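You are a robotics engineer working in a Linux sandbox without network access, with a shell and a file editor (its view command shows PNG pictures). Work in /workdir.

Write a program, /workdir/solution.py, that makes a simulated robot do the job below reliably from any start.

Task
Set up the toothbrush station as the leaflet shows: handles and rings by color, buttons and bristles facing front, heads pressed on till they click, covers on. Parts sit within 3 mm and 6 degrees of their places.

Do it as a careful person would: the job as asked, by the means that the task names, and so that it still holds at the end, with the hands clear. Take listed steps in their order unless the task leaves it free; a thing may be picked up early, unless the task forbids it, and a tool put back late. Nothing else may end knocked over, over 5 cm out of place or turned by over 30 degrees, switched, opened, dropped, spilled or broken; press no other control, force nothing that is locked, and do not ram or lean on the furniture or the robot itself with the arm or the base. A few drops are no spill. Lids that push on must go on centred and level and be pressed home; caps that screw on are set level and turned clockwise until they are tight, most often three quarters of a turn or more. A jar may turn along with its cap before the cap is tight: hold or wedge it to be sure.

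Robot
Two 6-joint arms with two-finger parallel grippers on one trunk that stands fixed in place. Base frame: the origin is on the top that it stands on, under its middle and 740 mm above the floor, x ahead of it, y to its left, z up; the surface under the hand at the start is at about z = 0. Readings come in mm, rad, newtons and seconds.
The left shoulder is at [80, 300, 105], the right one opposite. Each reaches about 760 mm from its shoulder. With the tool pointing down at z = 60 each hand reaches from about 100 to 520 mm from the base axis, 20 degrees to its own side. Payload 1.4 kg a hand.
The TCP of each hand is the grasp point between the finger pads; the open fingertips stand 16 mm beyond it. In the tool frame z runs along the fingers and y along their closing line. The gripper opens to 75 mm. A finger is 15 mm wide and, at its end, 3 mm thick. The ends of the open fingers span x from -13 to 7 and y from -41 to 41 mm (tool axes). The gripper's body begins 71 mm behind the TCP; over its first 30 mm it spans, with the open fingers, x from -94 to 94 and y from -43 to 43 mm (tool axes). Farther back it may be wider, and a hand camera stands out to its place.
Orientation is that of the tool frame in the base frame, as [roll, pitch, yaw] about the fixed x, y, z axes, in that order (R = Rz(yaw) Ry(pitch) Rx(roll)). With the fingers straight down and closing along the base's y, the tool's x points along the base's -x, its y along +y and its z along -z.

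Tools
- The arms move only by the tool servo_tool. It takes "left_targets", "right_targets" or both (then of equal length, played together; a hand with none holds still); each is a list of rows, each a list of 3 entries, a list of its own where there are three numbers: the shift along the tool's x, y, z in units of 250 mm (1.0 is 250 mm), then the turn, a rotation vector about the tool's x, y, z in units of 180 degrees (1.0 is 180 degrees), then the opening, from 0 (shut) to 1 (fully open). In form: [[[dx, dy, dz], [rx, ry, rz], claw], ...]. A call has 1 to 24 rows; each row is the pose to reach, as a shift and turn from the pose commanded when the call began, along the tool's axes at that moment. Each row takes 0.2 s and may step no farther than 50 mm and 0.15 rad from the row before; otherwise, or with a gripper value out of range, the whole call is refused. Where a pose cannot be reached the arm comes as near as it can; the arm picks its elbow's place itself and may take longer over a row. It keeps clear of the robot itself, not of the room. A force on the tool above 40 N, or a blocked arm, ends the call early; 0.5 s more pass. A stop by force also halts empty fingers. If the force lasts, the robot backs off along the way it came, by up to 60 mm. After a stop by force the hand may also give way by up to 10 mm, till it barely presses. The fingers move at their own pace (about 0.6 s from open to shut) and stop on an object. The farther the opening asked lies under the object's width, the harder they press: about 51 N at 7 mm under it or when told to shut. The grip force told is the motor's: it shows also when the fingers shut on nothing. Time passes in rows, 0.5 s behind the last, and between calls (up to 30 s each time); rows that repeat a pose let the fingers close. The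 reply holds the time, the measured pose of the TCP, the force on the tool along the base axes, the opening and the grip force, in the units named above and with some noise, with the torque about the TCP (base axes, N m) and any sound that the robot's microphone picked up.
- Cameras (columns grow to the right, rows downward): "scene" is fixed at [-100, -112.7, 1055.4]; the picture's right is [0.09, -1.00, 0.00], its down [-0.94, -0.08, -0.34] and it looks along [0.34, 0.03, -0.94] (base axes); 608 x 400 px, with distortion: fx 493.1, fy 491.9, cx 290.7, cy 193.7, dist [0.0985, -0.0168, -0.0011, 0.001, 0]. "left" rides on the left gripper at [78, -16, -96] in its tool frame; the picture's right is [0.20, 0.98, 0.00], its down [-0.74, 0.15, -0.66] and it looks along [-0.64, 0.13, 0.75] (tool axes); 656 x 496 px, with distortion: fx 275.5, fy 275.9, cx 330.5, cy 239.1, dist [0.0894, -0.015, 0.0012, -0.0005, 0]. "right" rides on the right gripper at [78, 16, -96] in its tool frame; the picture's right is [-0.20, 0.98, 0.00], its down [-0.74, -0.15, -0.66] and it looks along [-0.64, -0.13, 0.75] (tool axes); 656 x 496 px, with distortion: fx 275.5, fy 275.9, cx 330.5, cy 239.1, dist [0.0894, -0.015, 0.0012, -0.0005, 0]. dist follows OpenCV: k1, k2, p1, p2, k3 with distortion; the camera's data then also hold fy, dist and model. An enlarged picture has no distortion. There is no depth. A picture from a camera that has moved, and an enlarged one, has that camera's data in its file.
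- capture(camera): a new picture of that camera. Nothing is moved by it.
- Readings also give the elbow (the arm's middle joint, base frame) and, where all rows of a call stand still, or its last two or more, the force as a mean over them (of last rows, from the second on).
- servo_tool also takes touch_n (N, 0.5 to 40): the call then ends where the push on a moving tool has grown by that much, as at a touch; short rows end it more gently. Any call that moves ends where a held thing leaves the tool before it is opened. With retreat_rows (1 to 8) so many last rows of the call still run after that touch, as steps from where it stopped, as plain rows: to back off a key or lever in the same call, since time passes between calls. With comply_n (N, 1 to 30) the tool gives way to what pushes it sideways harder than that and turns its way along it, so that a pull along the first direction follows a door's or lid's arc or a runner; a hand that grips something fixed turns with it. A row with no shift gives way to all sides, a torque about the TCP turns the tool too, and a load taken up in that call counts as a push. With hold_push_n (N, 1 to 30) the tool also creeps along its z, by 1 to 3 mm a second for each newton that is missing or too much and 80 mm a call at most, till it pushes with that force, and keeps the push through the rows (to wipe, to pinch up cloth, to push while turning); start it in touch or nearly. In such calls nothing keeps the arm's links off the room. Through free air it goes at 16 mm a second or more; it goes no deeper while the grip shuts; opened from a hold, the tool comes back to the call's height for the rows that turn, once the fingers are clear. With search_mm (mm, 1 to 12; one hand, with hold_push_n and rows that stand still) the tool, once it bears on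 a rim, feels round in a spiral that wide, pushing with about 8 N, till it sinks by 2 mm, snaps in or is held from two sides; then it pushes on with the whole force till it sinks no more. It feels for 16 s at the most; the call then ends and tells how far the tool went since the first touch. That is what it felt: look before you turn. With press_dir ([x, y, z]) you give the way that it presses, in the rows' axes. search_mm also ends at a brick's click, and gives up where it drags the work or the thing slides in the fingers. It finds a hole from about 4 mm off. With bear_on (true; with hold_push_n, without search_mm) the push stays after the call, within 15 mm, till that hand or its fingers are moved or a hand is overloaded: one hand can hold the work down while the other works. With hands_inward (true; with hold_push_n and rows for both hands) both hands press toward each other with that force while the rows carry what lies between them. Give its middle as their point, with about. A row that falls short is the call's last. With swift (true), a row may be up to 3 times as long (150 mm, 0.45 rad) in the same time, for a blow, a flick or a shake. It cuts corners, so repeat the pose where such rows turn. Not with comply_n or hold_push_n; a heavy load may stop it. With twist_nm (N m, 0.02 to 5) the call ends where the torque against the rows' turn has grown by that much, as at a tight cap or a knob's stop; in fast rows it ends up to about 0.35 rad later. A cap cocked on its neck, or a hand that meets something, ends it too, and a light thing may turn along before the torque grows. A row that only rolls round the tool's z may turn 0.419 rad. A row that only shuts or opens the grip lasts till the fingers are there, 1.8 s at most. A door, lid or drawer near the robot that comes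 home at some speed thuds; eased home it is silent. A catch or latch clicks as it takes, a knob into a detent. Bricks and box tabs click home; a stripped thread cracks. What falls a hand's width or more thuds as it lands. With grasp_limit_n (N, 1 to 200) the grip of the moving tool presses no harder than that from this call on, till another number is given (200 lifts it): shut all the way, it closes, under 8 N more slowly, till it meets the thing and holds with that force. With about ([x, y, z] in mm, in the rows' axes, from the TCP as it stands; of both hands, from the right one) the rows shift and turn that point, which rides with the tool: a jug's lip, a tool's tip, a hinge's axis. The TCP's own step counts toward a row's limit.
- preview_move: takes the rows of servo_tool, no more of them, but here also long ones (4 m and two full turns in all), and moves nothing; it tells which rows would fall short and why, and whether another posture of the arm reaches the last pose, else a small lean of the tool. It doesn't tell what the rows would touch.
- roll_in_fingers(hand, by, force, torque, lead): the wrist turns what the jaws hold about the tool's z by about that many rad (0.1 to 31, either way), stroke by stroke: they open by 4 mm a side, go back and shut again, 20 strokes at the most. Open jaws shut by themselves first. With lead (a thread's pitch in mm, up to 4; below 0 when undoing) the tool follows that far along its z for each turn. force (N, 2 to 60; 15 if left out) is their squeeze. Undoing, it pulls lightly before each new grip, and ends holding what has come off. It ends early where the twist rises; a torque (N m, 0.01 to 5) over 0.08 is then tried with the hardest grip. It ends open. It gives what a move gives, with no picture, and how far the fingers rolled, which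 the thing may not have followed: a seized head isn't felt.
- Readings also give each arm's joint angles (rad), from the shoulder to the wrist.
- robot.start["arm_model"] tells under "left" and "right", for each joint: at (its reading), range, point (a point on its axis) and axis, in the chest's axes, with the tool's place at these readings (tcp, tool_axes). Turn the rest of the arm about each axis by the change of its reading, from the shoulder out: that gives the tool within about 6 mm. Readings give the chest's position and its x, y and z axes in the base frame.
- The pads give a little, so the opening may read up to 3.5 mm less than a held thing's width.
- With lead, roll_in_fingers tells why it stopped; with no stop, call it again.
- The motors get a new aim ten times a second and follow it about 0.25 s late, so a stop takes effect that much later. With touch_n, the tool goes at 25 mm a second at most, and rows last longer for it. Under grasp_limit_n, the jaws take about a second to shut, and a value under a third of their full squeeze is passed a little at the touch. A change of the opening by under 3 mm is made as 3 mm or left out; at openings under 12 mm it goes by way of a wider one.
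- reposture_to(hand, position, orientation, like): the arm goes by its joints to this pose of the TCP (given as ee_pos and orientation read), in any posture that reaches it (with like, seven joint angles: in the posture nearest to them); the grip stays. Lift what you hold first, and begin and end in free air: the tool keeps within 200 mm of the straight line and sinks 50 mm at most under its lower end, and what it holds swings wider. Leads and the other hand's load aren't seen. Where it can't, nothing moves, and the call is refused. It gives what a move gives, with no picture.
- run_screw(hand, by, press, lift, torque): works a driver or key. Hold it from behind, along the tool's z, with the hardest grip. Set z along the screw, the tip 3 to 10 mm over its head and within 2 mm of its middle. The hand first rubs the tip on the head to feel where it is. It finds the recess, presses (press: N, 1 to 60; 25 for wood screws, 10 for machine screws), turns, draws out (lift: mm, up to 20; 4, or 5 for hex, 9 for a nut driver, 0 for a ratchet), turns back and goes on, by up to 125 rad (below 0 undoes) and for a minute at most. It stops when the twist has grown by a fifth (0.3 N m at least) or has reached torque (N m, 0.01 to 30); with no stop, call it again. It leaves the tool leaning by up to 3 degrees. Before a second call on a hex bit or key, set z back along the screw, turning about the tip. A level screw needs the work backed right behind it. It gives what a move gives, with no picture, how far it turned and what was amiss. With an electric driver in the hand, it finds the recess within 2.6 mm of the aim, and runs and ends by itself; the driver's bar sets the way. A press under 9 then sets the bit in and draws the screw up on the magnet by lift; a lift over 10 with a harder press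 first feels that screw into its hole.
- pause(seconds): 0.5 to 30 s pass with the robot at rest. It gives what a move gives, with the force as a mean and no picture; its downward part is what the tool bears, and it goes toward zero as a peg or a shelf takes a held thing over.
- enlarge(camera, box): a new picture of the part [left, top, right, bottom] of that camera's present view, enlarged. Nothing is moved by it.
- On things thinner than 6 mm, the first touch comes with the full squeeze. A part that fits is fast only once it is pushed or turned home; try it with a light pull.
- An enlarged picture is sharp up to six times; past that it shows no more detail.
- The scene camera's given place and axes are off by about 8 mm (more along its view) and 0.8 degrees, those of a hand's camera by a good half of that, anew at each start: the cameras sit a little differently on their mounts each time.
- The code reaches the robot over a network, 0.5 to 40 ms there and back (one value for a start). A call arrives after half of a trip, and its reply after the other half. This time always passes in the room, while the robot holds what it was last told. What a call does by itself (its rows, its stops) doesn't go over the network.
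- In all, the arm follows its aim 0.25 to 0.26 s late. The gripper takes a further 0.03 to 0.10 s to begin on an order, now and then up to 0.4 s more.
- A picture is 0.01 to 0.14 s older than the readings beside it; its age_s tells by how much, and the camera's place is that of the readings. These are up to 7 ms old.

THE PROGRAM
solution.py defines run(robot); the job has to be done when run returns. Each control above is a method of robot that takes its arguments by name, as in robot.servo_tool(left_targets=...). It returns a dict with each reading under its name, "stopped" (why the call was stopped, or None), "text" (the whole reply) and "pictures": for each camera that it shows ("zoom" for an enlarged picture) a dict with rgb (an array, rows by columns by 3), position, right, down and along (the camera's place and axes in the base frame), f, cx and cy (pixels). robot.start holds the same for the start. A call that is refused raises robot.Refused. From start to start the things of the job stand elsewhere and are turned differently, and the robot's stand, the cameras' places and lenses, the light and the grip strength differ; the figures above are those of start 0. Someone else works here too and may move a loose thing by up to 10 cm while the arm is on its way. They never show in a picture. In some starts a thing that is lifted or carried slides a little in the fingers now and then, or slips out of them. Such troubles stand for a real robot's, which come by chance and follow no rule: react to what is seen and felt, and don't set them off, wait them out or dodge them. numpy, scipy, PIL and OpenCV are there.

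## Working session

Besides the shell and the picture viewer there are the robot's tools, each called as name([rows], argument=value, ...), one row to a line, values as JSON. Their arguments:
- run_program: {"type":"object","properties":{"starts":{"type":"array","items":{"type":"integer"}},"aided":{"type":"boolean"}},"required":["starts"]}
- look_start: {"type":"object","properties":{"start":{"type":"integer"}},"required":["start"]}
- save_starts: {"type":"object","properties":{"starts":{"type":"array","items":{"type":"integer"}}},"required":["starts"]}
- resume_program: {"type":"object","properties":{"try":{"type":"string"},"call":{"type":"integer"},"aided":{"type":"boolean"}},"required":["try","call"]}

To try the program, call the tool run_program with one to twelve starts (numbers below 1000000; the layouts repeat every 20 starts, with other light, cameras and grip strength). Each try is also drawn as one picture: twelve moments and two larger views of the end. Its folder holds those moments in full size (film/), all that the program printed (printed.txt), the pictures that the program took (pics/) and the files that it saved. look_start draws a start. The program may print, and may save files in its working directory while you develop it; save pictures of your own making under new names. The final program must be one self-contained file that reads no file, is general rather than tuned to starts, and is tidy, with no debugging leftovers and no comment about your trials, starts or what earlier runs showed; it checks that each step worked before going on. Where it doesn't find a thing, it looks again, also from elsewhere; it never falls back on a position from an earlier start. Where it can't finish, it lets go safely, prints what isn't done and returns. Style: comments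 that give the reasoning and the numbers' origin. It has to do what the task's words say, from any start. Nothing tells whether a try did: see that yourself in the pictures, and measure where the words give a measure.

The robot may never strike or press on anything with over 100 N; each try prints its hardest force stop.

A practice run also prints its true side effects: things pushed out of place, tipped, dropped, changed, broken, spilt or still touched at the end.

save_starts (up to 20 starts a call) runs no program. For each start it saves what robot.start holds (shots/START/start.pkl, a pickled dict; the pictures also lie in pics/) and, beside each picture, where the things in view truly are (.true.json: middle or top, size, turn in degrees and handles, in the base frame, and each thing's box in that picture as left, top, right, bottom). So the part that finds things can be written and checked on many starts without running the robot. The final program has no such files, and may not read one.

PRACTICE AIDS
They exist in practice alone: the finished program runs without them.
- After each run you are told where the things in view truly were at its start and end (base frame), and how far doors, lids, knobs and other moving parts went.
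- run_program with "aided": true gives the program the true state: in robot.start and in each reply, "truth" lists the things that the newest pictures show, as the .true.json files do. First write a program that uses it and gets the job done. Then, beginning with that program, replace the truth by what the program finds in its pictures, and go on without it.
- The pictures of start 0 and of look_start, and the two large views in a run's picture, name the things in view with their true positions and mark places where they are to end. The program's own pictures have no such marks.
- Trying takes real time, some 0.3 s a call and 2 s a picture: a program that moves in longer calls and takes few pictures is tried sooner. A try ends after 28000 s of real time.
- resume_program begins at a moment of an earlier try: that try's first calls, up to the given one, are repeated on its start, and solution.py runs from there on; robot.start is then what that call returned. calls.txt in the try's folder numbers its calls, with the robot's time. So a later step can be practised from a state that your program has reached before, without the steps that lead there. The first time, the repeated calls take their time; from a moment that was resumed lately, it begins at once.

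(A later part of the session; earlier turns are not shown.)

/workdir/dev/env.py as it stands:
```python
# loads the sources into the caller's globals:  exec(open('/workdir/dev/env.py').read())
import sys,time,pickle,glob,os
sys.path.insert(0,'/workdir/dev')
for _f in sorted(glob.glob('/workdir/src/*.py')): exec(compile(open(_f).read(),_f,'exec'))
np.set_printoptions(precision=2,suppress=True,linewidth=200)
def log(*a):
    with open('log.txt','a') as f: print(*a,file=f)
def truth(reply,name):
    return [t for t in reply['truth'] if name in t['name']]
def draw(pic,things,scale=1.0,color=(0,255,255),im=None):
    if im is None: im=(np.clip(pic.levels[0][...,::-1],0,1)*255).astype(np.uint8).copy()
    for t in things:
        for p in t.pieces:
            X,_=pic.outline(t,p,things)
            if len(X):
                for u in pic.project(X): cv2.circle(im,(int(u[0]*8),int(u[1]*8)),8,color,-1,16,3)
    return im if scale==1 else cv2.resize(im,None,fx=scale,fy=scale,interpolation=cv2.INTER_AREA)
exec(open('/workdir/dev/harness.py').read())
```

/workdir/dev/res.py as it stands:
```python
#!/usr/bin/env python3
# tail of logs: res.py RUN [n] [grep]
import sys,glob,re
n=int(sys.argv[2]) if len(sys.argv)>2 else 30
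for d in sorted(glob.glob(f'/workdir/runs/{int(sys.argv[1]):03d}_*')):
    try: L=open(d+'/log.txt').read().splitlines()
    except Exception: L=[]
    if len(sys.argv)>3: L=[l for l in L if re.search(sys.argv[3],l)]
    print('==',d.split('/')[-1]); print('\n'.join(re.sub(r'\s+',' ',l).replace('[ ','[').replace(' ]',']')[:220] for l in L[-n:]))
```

```bash
cd /workdir && dev/res.py 12 45
```

```text
== 012_start0
station [319.41 -96.89 0.] -83.07644400920498 goal [215. -21.65 0.]
gripped 56.0 [319.62 -96.34 0.91] [319.41 -96.89 0.] 34
 drag [-6.62 0.1 -1.18] [-0.41 0.36 -0.3] [11.3 2.7 2.8] 56.0 None
 drag [-2.1 -3.68 0.05] [-0.81 0.7 -4.64] [8.8 4.7 1.9] 56.0 None
 drag [3.14 -3.72 2.04] [-1.68 -0.61 -2.88] [3.7 5.1 -0.4] 57.1 None
 drag [-4.06 4.51 3.08] [-0.05 1.25 -2.25] [3.8 6.9 2.4] 57.1 None
 drag [6.07 4.01 3.77] [0.32 -0.17 -0.77] [5. 3. -0.6] 56.8 None
 drag [8.53 2.34 4.04] [0.31 -1.47 0.79] [4.1 2.1 -1.8] 56.3 None
 drag [1.13 0.96 3.83] [0.32 -1.51 6.01] [-3.8 -8.9 -2.3] 56.0 None
 drag [-4.15 1.96 2.94] [0.93 -0.46 2.3] [-1.7 -10.2 -3.7] 56.0 None
 drag [-2.56 -0.08 3.02] [0.56 -0.11 1.8] [-1.8 -10. -1.5] 56.0 None
 drag [-0.71 1.43 2.24] [1.02 -0.34 1.37] [2.9 -3.8 -6.6] 56.0 None
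 drag [-1.02 -5.03 3.1] [0.41 0.04 0.15] [-0.6 -9.5 -3.1] 56.0 None
 drag [-0.38 -2.7 3.09] [0.6 0.24 -0.19] [4.8 5.2 -0.2] 56.0 None
station [222.09 -20.84 0.] 178.84819651293 goal [215. -21.65 0.]
resid max [1.59 1. 1.77 0.71 0.45 0.6] 13
[-0.56 -0.03 -0.13 -2.03 -0.66 -0.6] [0.98 1. 1.01] [77.91 -13.15 -88.17]
[0.06 0.02 -0.57 -2.32 -0.7 -0.71] [1.06 1. 0.97] [75.43 12.58 -91.59]
{'station': array([220.95, -20.45, 0.]), 'pink handle': array([406.76, 282.19, 3.94]), 'blue handle': array([410.09, 164.79, 4.61]), 'orange handle': array([413.95, 223.79, 3.89]), 'green handle': array([411.46, 105.08, 
CHECKPOINT setup call 53
== 012_start14
station [301.5 -76.49 0.] 7.618591672610835 goal [215. -30.23 0.]
gripped 56.0 [299.15 -75.67 0.09] [301.5 -76.49 0.] 38
 drag [-17.96 -10.6 0.16] [-1.49 4.91 -1.5] [10.1 9. 2.3] 56.0 None
 drag [-11.81 -5.61 1.91] [-2.44 5.51 3.97] [7.4 4.7 0.] 56.0 None
 drag [2.16 -4.25 2.35] [-3.24 3.6 5.41] [7.4 3.4 -0.5] 56.3 None
 drag [9.84 0.29 3.08] [-3.12 1.76 1.89] [4.3 6.7 -0.9] 56.6 None
 drag [6.85 4.89 3.64] [-2.2 1.13 -0.2] [2.6 4.3 1.4] 56.6 None
 drag [3.09 7.07 3.58] [-0.77 0.95 -1.69] [2.9 6. -4.7] 56.6 None
 drag [2.54 7.69 3.81] [-0.16 -0.19 -0.05] [1.1 4.7 -1.8] 56.3 None
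 drag [-3.86 5.77 4.08] [0.92 0.96 -1.58] [0.9 2.3 -4.1] 56.0 None
 drag [-3.09 2.18 3.99] [1.04 1.46 -0.25] [3.3 2.8 -6.7] 56.0 None
 drag [2.22 -4.96 4.51] [0.05 0.58 -1.37] [4.9 0. -4.2] 56.0 None
 drag [4.96 0.55 4.11] [1.05 -0.19 -3.44] [1. 5.6 -8.] 56.0 None
 drag [3.33 0.78 3.63] [0.87 0.08 -2.67] [-1.1 2.1 -11.1] 56.0 None
 drag [1.82 -0.37 4.64] [0.76 -0.29 -1.05] [-6.4 -3.8 -4.9] 56.0 None
station [237.96 -103.23 0.] 165.1094355118529 goal [215. -30.23 0.]
gripped 56.0 [233.24 -104.43 -2.37] [237.96 -103.23 0.] 12
 drag [0.8 -2.77 -0.23] [0.17 -0.37 5.28] [-5.6 -2.2 -1.3] 56.0 None
 drag [-9.37 6.19 -1.51] [1.02 2.32 -2.83] [-1.4 -9.1 -0.3] 56.0 None
 drag [-2.26 -3.94 -0.58] [-0.06 1.71 -0.25] [0.4 -9. -1.] 56.0 None
 drag [0.18 -2.17 -1.71] [0.18 1.37 -0.53] [8.8 7.5 1.4] 56.0 None
 drag [1.28 -0.76 -1.74] [0.34 1.24 -0.65] [7.2 8.9 0.2] 56.0 None
 drag [-2.72 -0.54 -1.18] [0.32 2.13 -0.38] [0. 8.1 1.8] 56.0 None
station [219.21 -26.69 0.] 179.8536578711814 goal [215. -30.23 0.]
resid max [2.17 4.32 3.34 2.39 1.23 1.3] 14
[1.25 -0.47 0.86 0.08 0.3 1.66] [1.05 1. 0.94] [72.07 -18. -90.56]
[-1.25 -0.68 1.6 3.27 0.87 -0.02] [1. 1. 0.98] [77.36 14.92 -95.63]
{'station': array([218.74, -28.93, 0.]), 'green handle': array([391.28, 91.44, 3.85]), 'orange handle': array([395.43, 210.83, 4.04]), 'pink handle': array([396.65, 269.37, 4.14]), 'blue handle': array([394.06, 151.66, 3
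CHECKPOINT setup call 77
== 012_start2
station [299.45 -216.78 0.] -91.63055963882059 goal [215. -113.59 0.]
gripped 64.1 [297.49 -216.66 0.01] [299.45 -216.78 0.] 32
station [299.9 -218.82 0.] -90.94541110673498 goal [215. -113.59 0.]
gripped 56.0 [298.35 -217.02 0.12] [299.9 -218.82 0.] 32
 drag [-5.21 1.24 -0.17] [0.34 0.49 -0.59] [10.9 -2.3 2.3] 55.9 None
 drag [0.54 -2.9 1.09] [0.72 0.12 -4.26] [-2.3 0.3 0.] 55.9 None
 drag [6.74 4.91 -0.01] [1.06 -1.38 0.02] [5.8 6.1 -2.4] 55.9 None
 drag [-2.47 3.55 1.16] [1.1 -0.57 -2.25] [5.2 2.8 0.3] 55.9 None
 drag [0.25 -2.68 2.96] [0.12 -0.11 -2.23] [5.8 3.9 -1.4] 56.7 None
 drag [9.13 -0.12 4.71] [0.13 -2.11 1.88] [4.3 2.5 -4.6] 56.6 None
 drag [0.56 0.93 3.55] [0.77 -1.81 3.55] [-4.4 -6.9 -3.1] 55.9 None
 drag [-3.59 -1.26 2.87] [0.64 -1.05 1.55] [-2.3 -9.1 -0.9] 55.9 None
 drag [-0.78 0.15 2.22] [0.65 -1.3 1.52] [6.7 -0.7 -3.4] 55.9 None
 drag [-1.22 -0.46 2.19] [0.61 -1.21 1.3] [3.8 -2.7 -4.6] 55.9 None
 drag [-0.93 0.09 2.24] [0.77 -1.26 1.23] [3. -0.3 -4.8] 55.9 None
station [223.54 -113.06 0.] 178.526513678983 goal [215. -113.59 0.]
resid max [1.83 0.98 1.91 0.93 0.72 0.43] 14
[0.22 -0.02 0.73 1.32 2.1 0.03] [1.04 1. 0.99] [82.74 -17.54 -94.03]
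[-0.36 -0.91 0.72 0.97 -1.59 0.35] [1.01 1. 0.99] [80.47 15.84 -97.93]
{'station': array([222.04, -112.96, 0.]), 'orange handle': array([390.11, 130.11, 3.9]), 'pink handle': array([388.8 , 189.47, 4.13]), 'blue handle': array([390.4 , 71.68, 3.61]), 'green handle': array([392.35, 11.23, 1.
CHECKPOINT setup call 79
```

```bash
cd /workdir; wc -l src/*.py dev/*.py; cat solution.py
```

```text
  137 src/a_geom.py
  289 src/b_vision.py
   64 src/c_shapes.py
  178 src/d_arm.py
  113 src/e_space.py
   77 src/f_calibrate.py
  138 src/g_bench.py
  138 src/h_station.py
   70 dev/cal1.py
   27 dev/cal2.py
    5 dev/dry.py
   18 dev/env.py
   57 dev/harness.py
   33 dev/kin.py
   56 dev/lib0.py
   18 dev/lib1.py
   17 dev/mont.py
   19 dev/plot.py
    9 dev/res.py
   15 dev/t.py
   19 dev/t2.py
   31 dev/vis0.py
 1528 total
exec(open('/workdir/dev/env.py').read())
@guarded
def run(robot):
    bench=Bench(Spy(robot))
    try: set_up(bench)
    finally:
        S,r=fit_offsets(bench.arms,bench.sightings)
        log("resid max",np.abs(r*[1.5,1.5,1.5,.5,.5,.5]).max(0),len(r))
        for a in bench.arms: log(np.degrees(a.offsets),a.white,a.mount[:3,3])
        log({k:t.pose[:3,3] for k,t in bench.things.items() if 'handle' in k or k=='station'})
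    checkpoint(bench,'setup')
```

```bash
cd /workdir; cat src/a_geom.py src/b_vision.py
```

```text
import copy
import itertools

import cv2
import numpy as np
from scipy.optimize import least_squares
from scipy.spatial import ConvexHull
from scipy.spatial.transform import Rotation

# ----------------------------------------------------------------------------------------------
# Geometry. Poses are 4 x 4 matrices, lengths are mm, and angles with a name of their own
# (azimuth, tilt, yaw) are degrees.
# ----------------------------------------------------------------------------------------------
UP = np.array([0.0, 0.0, 1.0])


def rot(vector):
    """The rotation matrix of a rotation vector."""
    return cv2.Rodrigues(np.asarray(vector, float))[0]


def rotvec(matrix):
    return Rotation.from_matrix(matrix).as_rotvec()


def pose(point=(0, 0, 0), matrix=np.eye(3)):
    T = np.eye(4)
    T[:3, :3], T[:3, 3] = matrix, point
    return T


def upright(point, yaw=0.0):
    return pose(point, rot(UP * np.radians(yaw)))


def inverse(T):
    return pose(-T[:3, :3].T @ T[:3, 3], T[:3, :3].T)


def carry(T, points):
    return np.asarray(points, float) @ T[:3, :3].T + T[:3, 3]


def shifted(T, by):
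    return pose(T[:3, 3] + by, T[:3, :3])


def blend(A, B, share):
    turn = rotvec(A[:3, :3].T @ B[:3, :3])
    return pose(A[:3, 3] + share * (B[:3, 3] - A[:3, 3]), A[:3, :3] @ rot(share * turn))


def gap(A, B):
    """Distance (mm) and angle (rad) between two poses."""
    return np.linalg.norm(B[:3, 3] - A[:3, 3]), np.linalg.norm(rotvec(A[:3, :3].T @ B[:3, :3]))


def yaw_of(T):
    return np.degrees(np.arctan2(T[1, 0], T[0, 0]))


def lean_of(T):
    return np.degrees(np.arccos(np.clip(T[2, 2], -1, 1)))


def wrap(angle, period=360.0):
    return (angle + period / 2) % period - period / 2


def unit(v):
    return v / (np.linalg.norm(v, axis=-1, keepdims=True) + 1e-12)


def heading(azimuth):
    return np.array([np.cos(np.radians(azimuth)), np.sin(np.radians(azimuth)), 0.0])


def hand_pose(point, azimuth, tilt):
    """Fingers tilted from straight down toward azimuth, closing line level, camera behind."""
    return pose(point, rot(UP * np.radians(azimuth)) @ rot([0, -np.radians(tilt), 0]) @ np.diag([-1.0, 1, -1]))


def attitude_of(T):
    """The azimuth and tilt of a hand_pose."""
    azimuth = np.degrees(np.arctan2(-T[0, 1], T[1, 1]))
    return azimuth, np.degrees(np.arctan2(T[:3, 2] @ heading(azimuth), -T[2, 2]))


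class Chain:
    """An arm's six moving joints, from robot.start["arm_model"]."""
    MOVING = [0, 1, 3, 4, 5, 6]

    def __init__(self, model, chest):
        self.home = np.array(model["at"])[self.MOVING]
        self.limits = np.array(model["range"])[self.MOVING]
        self.points = np.array(model["point"])[self.MOVING] + chest
        self.axes = unit(np.array(model["axis"], float)[self.MOVING])
        self.tool = pose(np.array(model["tcp"]) + chest,
                         Rotation.from_matrix(np.array(model["tool_axes"]).T).as_matrix())
        self.base = self.points[0] * [1, 1, 0]

    def links(self, q):
        """The tool's pose, and a point and the axis of each joint."""
        R, t = np.eye(3), np.zeros(3)
        points, axes = np.empty((6, 3)), np.empty((6, 3))
        for j in range(6):
            points[j], axes[j] = R @ self.points[j] + t, R @ self.axes[j]
            turn = rot(axes[j] * (q[j] - self.home[j]))
            R, t = turn @ R, turn @ (t - points[j]) + points[j]
        return pose(t, R) @ self.tool, points, axes

    def forward(self, q):
        return self.links(q)[0]

    def guess(self, T):
        """Joint angles near those of T: the shoulder faces it and the wrist rolls to its azimuth."""
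        facing = np.arctan2(T[1, 3] - self.base[1], T[0, 3] - self.base[0])
        roll = np.radians(wrap(attitude_of(T)[0] - np.degrees(facing)))
        return self.home + [facing * self.axes[0, 2], 0, 0.3, -0.3, 0, roll * self.axes[5, 2]]

    def solve(self, T, q=None):
        """The joint angles for T and how far (rad) they stay inside their ranges, -1 if out of reach."""
        q = self.guess(T) if q is None else q.copy()
        for _ in range(25):
            now, points, axes = self.links(q)
            # 200 mm, about the hand's length, makes turns comparable with shifts.
            error = np.r_[T[:3, 3] - now[:3, 3], 200 * cv2.Rodrigues(T[:3, :3] @ now[:3, :3].T)[0].ravel()]
            if np.abs(error).max() < 0.02:
                return q, min((q - self.limits[:, 0]).min(), (self.limits[:, 1] - q).min())
            J = np.hstack([np.cross(axes, now[:3, 3] - points), 200 * axes]).T
            step = np.linalg.solve(J.T @ J + 10 * np.eye(6), J.T @ error)
            q += step * min(1.0, 0.5 / np.abs(step).max())
        return q, -1.0


class Trouble(Exception):
    """A step can't go on as planned."""


# ----------------------------------------------------------------------------------------------
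# Seeing. A thing is a set of convex pieces, and its pose is found by laying their outlines on
# the edges in pictures.
# ----------------------------------------------------------------------------------------------
# Hue (middle, half width; degrees) and the range of saturation of each paint.
# Thin printed lines blur into their white ground, so their ranges are wider.
PAINTS = {
    "blue": (220, 16, 0.48, 1.1), "pink": (348, 22, 0.18, 0.68), "green": (122, 36, 0.30, 1.1),
    "orange": (20, 12, 0.68, 1.1), "sky": (197, 22, 0.13, 0.62), "tuft": (200, 14, 0.42, 1.1),
    "teal": (177, 16, 0.42, 1.1), "purple": (275, 26, 0.33, 1.1), "yellow": (41, 10, 0.62, 1.1),
    "red": (359, 12, 0.60, 1.1), "white": (0, 999, -1.0, 0.36),
    "blue print": (222, 28, 0.17, 1.1), "pink print": (345, 28, 0.11, 1.1),
    "green print": (122, 48, 0.14, 1.1), "orange print": (22, 15, 0.36, 1.1),
}


def ramp(x, width):
    return np.clip(x / width + 0.5, 0, 1)


def likeness(rgb, paint):
    """How well colours (0 to 1, last axis r, g, b) match a paint, from 0 to 1."""
    if paint == "black":
        return ramp(0.25 - rgb.max(-1), 0.2)
    hsv = cv2.cvtColor(rgb.reshape(-1, 1, 3), cv2.COLOR_RGB2HSV).reshape(rgb.shape)
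    hue, width, low, high = PAINTS[paint]
    return (ramp(width - np.abs(wrap(hsv[..., 0] - hue)), 8) * ramp(hsv[..., 1] - low, 0.1)
            * ramp(high - hsv[..., 1], 0.1) * ramp(hsv[..., 2] - 0.06, 0.06))


class Piece:
    """A convex solid, or a flat patch seen from the side of its normal.

    The paint lies inside the outline, or outside it for a hole. Without paint it only hides."""

    def __init__(self, corners, paint=None, normal=None, hole=False):
        self.corners, self.paint, self.normal, self.hole = np.asarray(corners, float), paint, normal, hole
        self.planes = None
        if normal is None:
            self.planes = np.unique(ConvexHull(self.corners).equations.round(4), axis=0)
        self.middle = (self.corners.min(0) + self.corners.max(0)) / 2
        self.radius = np.linalg.norm(self.corners - self.middle, axis=1).max()

    def hides(self, eye, points):
        """Which lines of sight from the eye to the points pass through the solid."""
        start = self.planes[:, :3] @ eye + self.planes[:, 3]
        slope = (points - eye) @ self.planes[:, :3].T
        cut = -start / np.where(np.abs(slope) < 1e-9, 1e-9, slope)
        enters = np.where(slope < 0, cut, 0).max(1)
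        return enters < np.where(slope < 0, 1, cut).min(1, initial=1) - 0.002


def circle(radius, height, at=(0, 0), count=48):
    angle = np.linspace(0, 2 * np.pi, count, endpoint=False)
    return np.c_[at[0] + radius * np.cos(angle), at[1] + radius * np.sin(angle), np.full(count, height)]


def lathe(*profile, at=(0, 0), count=48):
    """The corners of a round body with the given (height, diameter) pairs."""
    return np.vstack([circle(diameter / 2, height, at, count) for height, diameter in profile])


def slab(size, heights, radius=0.0, at=(0, 0)):
    """The corners of a box with rounded upright edges."""
    rim = circle(radius + 1e-3, 0, count=16) @ rot(UP * 1e-3).T
    rim[:, :2] += np.sign(rim[:, :2]) * (np.array(size) / 2 - radius) + at
    return np.vstack([rim + UP * height for height in heights])


class Thing:
    def __init__(self, pieces, where):
        self.pieces, self.pose = pieces, where


class Picture:
    def __init__(self, shot, camera, hand=(), white=1.0):
        """camera is the camera's true pose, hand lists the things that ride in front of it, and
        white is the colour in which it shows white."""
        self.pose, self.hand = camera, list(hand)
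        self.levels = [np.asarray(shot["rgb"], np.float32) / np.float32(255 * white)]
        self.size = np.array(self.levels[0].shape[1::-1])
        self.focal = np.array([shot["f"], shot.get("fy", shot["f"])])
        self.middle, self.lens = np.array([shot["cx"], shot["cy"]]), shot.get("dist")
        self.maps = {}

    @property
    def eye(self):
        return self.pose[:3, 3]

    def pixels(self, local):
        """Projects points given in the camera's frame."""
        x, y = np.moveaxis(local[..., :2] / np.maximum(local[..., 2:], 1.0), -1, 0)
        if self.lens is not None:
            k1, k2, p1, p2 = self.lens[:4]
            r2 = np.minimum(x * x + y * y, 3.0)  # past the picture's corners the polynomial folds back
            gain = 1 + k1 * r2 + k2 * r2 * r2
            x, y = (x * gain + 2 * p1 * x * y + p2 * (r2 + 2 * x * x),
                    y * gain + p1 * (r2 + 2 * y * y) + 2 * p2 * x * y)
        return np.stack([x, y], -1) * self.focal + self.middle

    def project(self, points):
        return self.pixels(carry(inverse(self.pose), points))

    def shows(self, pixels, margin=2):
        return ((pixels > margin) & (pixels < self.size - 1 - margin)).all(-1)

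    def sample(self, pixels, stride=1.0):
        """Colours at the pixels, smoothed to suit samples that lie stride pixels apart."""
        level = int(np.clip(np.log2(max(stride, 1.0)) + 0.3, 0, 4))
        while len(self.levels) <= level:
            self.levels.append(cv2.pyrDown(self.levels[-1]))
        flat = (pixels / 2 ** level).astype(np.float32).reshape(len(pixels), -1, 2)
        colours = cv2.remap(self.levels[level], flat, None, cv2.INTER_LINEAR, borderMode=cv2.BORDER_REPLICATE)
        return colours.reshape(pixels.shape[:-1] + (3,))

    def painted(self, pixels, paint):
        """The likeness to a paint at the pixels; NaN outside the picture."""
        if paint not in self.maps:
            self.maps[paint] = likeness(cv2.GaussianBlur(self.levels[0], (0, 0), 0.8), paint)
        u = np.clip(np.rint(pixels), 0, self.size - 1).astype(int)
        return np.where(self.shows(pixels, 0), self.maps[paint][u[..., 1], u[..., 0]], np.nan)

    def spots(self, paint, diameter, heights, around, reach, hole=0.0):
        """Where an upright round thing of that paint and size may stand, as (score, place), best first.

        The paint has to fill the thing's outline and to be missing just outside it."""
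        radius, pitch = diameter / 2, max(2.0, diameter / 14)
        steps = np.arange(-reach, reach + pitch, pitch)
        grid = np.stack(np.meshgrid(around[0] + steps, around[1] + steps, [0.0]), -1)[:, :, 0]
        away = unit((grid - self.eye) * [1, 1, 0])[..., None, :]
        levels = np.linspace(heights[0], heights[1], 7)[1:-1]
        inside = [[side * 0.6 * radius, 0, z] for side in (-1, 0, 1) for z in levels]
        outside = [[side * (radius + 3), 0, z] for side in (-1, 1) for z in levels]
        outside += [[0, -radius - 4, heights[0]], [0, radius + 4, heights[1]]] * 2
        if hole:
            inside = circle((diameter + hole) / 4, heights[1], count=12)
            outside += [[0, 0, heights[1]]] * 4 * (heights[0] == heights[1])
        means = []
        for probe in map(np.array, (inside, outside)):
            points = grid[..., None, :] + probe[:, :1] * np.cross(away, UP) + probe[:, 1:2] * away + probe[:, 2:] * UP
            values = self.painted(self.project(points), paint)
            means.append(np.nansum(values, -1) / np.maximum(np.isfinite(values).sum(-1), 0.7 * len(probe)))
        score = cv2.GaussianBlur(means[0] * (1 - means[1]) ** 2, (0, 0), 0.8)
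        width = int(diameter / pitch) | 1
        peaks = np.argwhere((score == cv2.dilate(score, np.ones((width, width)))) & (score > 0.2))
        found = []
        for i, j in sorted(peaks, key=lambda peak: -score[tuple(peak)]):
            if all(np.linalg.norm(grid[i, j] - place) > radius for _, place in found):
                found.append((score[i, j], grid[i, j]))
        return found

    def hidden(self, points, things, but=None):
        covered = np.zeros(len(points), bool)
        for thing in list(things) + self.hand:
            back = inverse(thing.pose)
            for piece in thing.pieces:
                if piece.planes is not None and (thing, piece) != but:
                    covered |= piece.hides(carry(back, self.eye), carry(back, points))
        return covered

    def outline(self, thing, piece, others=()):
        """Visible points on a piece's outline (base frame), and its outward normals in the picture."""
        to_camera = inverse(self.pose) @ thing.pose
        local = carry(to_camera, piece.corners)
        averted = piece.normal is not None and (to_camera[:3, :3] @ piece.normal) @ unit(local[0]) > -0.12
        if averted or local[:, 2].min() < 10:
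            return np.zeros((0, 3)), np.zeros((0, 2))
        ring = local[cv2.convexHull((1000 * local[:, :2] / local[:, 2:]).astype(np.float32),
                                    returnPoints=False)[:, 0]]
        ring = np.vstack([ring, ring[:1]])
        # Samples are spread by the length that the outline has across the line of sight.
        run = np.r_[0, np.cumsum(np.linalg.norm(np.diff(unit(ring), axis=0), axis=1))]
        count = int(np.clip(run[-1] * self.focal[0] / 3, 16, 120))
        spots = (np.arange(count) + 0.5) / count * run[-1]
        here, ahead = (np.stack([np.interp(spots + extra, run, ring[:, i]) for i in range(3)], 1)
                       for extra in (0, 1e-4))
        pixels = self.pixels(here)
        along = unit(self.pixels(ahead) - pixels)
        points = carry(self.pose, here)
        keep = self.shows(pixels, 3)
        keep[keep] = ~self.hidden(points[keep], [thing] + [t for t in others if t is not thing], (thing, piece))
        return points[keep], np.c_[along[:, 1], -along[:, 0]][keep] * (-1 if piece.hole else 1)

    def edges(self, points, normals, paint, reach):
        """Searches reach mm to both sides of the points for the edge of the paint.

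        Returns the edges' pixels and a weight from 0 (none found) to 1."""
        pixels = self.project(points)
        scale = self.focal[0] / np.median(carry(inverse(self.pose), points)[:, 2])
        stride = max(0.6, reach * scale / 12)
        steps = np.arange(-17, 18) * stride
        line = pixels[:, None] + steps[:, None] * normals[:, None]
        side = max(stride, 1.2) * np.c_[normals[:, 1], -normals[:, 0]][:, None]
        colours = sum(self.sample(line + k * side, stride) for k in (-1, 0, 1)) / 3
        # Square roots keep a step in the shade as telling as one in the light.
        roots = np.sqrt(colours)
        change = roots[:, 2:] - roots[:, :-2]
        tint = change - change.mean(-1, keepdims=True)
        contrast = np.linalg.norm(change + 1.5 * tint, axis=-1)[:, 3:-3]
        match = likeness(colours, paint)
        inner, outer = np.maximum(match[:, :-8], match[:, 1:-7]), match[:, 8:]
        score = contrast * inner * (1 - (0.3 if paint in ("white", "black") else 0.8) * outer)
        score *= self.shows(line[:, 4:-4], 1) * np.exp(-0.5 * (steps[4:-4] / max(reach * scale, 2.0)) ** 2)
        peak = (contrast[:, 1:-1] >= contrast[:, :-2]) & (contrast[:, 1:-1] > contrast[:, 2:])
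        best = (score[:, 1:-1] * peak).argmax(1)
        rows = np.arange(len(points))
        a, b, c = (contrast[rows, best + i] for i in range(3))
        offset = steps[5:-5][best] + stride * np.clip(0.5 * (c - a) / (2 * b - a - c + 1e-9), -0.5, 0.5)
        weight = np.clip((score[:, 1:-1] * peak)[rows, best] / (0.02 * min(stride, 1.5)) - 0.7, 0, 1)
        return pixels + offset[:, None] * normals, weight

    def support(self, thing, others=(), paints=None):
        """The share of the thing's visible outline that lies on a fitting edge, and its sample count."""
        found = []
        for piece in thing.pieces:
            if piece.paint and (paints is None or piece.paint in paints):
                points, normals = self.outline(thing, piece, others)
                if len(points):
                    pixels, weight = self.edges(points, normals, piece.paint, 1.0)
                    allowed = 1.0 + 0.3 * self.focal[0] / np.linalg.norm(points - self.eye, axis=1)
                    found += list(weight * (np.linalg.norm(pixels - self.project(points), axis=1) < allowed))
        return (float(np.mean(found)) if len(found) >= 10 else 0.0), len(found)


class Freedom:
    """Lets things or pictures move together in a fit, about a pivot, with these standard
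    deviations along (mm) and round (degrees) the base axes."""

    def __init__(self, members, shift, turn, pivot=None):
        self.members = members if isinstance(members, list) else [members]
        self.spread = np.r_[np.ones(3) * shift, np.ones(3) * np.radians(turn)]
        self.pivot = np.array(self.members[0].pose[:3, 3] if pivot is None else pivot)
        self.moved = np.zeros(6)

    def move(self, step):
        motion = pose(self.pivot + step[:3], rot(step[3:])) @ pose(-self.pivot)
        for member in self.members:
            member.pose = motion @ member.pose
        self.pivot = self.pivot + step[:3]
        self.moved += step


def fit(sights, freedoms, reaches=(5, 3, 1.5, 0.8), others=()):
    """Moves the freedoms till the things of the (picture, thing) pairs lie on their edges.

    Each round searches a shorter reach (mm). Returns each freedom's remaining standard deviations."""
    things = list({id(t): t for t in [thing for _, thing in sights] + list(others)}.values())
    spread = np.concatenate([freedom.spread for freedom in freedoms])
    size = len(spread)
    information = np.diag(spread ** -2)
    for reach in reaches:
        rows, misses, weights, swells = [], [], [], []
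        for picture, thing in sights:
            for piece in thing.pieces:
                points, normals = picture.outline(thing, piece, things) if piece.paint else ((), ())
                if not len(points):
                    continue
                found, weight = picture.edges(points, normals, piece.paint, reach)
                pixels = picture.project(points)
                slope = np.stack([((picture.project(points + 0.01 * axis) - pixels) * normals).sum(1) / 0.01
                                  for axis in np.eye(3)], 1)
                scale = np.linalg.norm(slope, axis=1)
                slope /= scale[:, None]
                row = np.zeros((len(points), size))
                for i, freedom in enumerate(freedoms):
                    sign = sum((m is thing) - (m is picture) for m in freedom.members)
                    row[:, 6 * i:6 * i + 6] = sign * np.c_[slope, np.cross(points - freedom.pivot, slope)]
                rows.append(row)
                misses.append(((found - pixels) * normals).sum(1) / scale)
                # Neighbouring samples err alike, so each counts as if it were a pixel and 0.25 mm off.
                weights.append(weight / (0.25 + 1.0 / scale) ** 2)
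                swells.append(np.full(len(points), len(swells)))
        if not rows:
            break
        # Blur and facets make each outline a little fatter or thinner: one more unknown per piece.
        A = np.hstack([np.vstack(rows), np.eye(len(swells))[np.concatenate(swells)]])
        miss, weight = np.concatenate(misses), np.concatenate(weights)
        prior = np.r_[spread, np.full(len(swells), 0.06)] ** -2
        moved = np.r_[np.concatenate([freedom.moved for freedom in freedoms]), np.zeros(len(swells))]
        step = np.zeros(len(prior))
        for tolerance in reach * np.array([0.8, 0.5, 0.3, 0.2, 0.2]):
            trust = weight / (1 + ((miss - A @ step) / tolerance) ** 2) ** 2
            information = A.T @ (A * trust[:, None]) + np.diag(prior)
            step = np.linalg.solve(information, A.T @ (trust * miss) - prior * moved)
        for i, freedom in enumerate(freedoms):
            freedom.move(step[6 * i:6 * i + 6])
    return np.sqrt(np.diag(np.linalg.inv(information))[:size]).reshape(-1, 6) * np.repeat([1, 180 / np.pi], 3)
```

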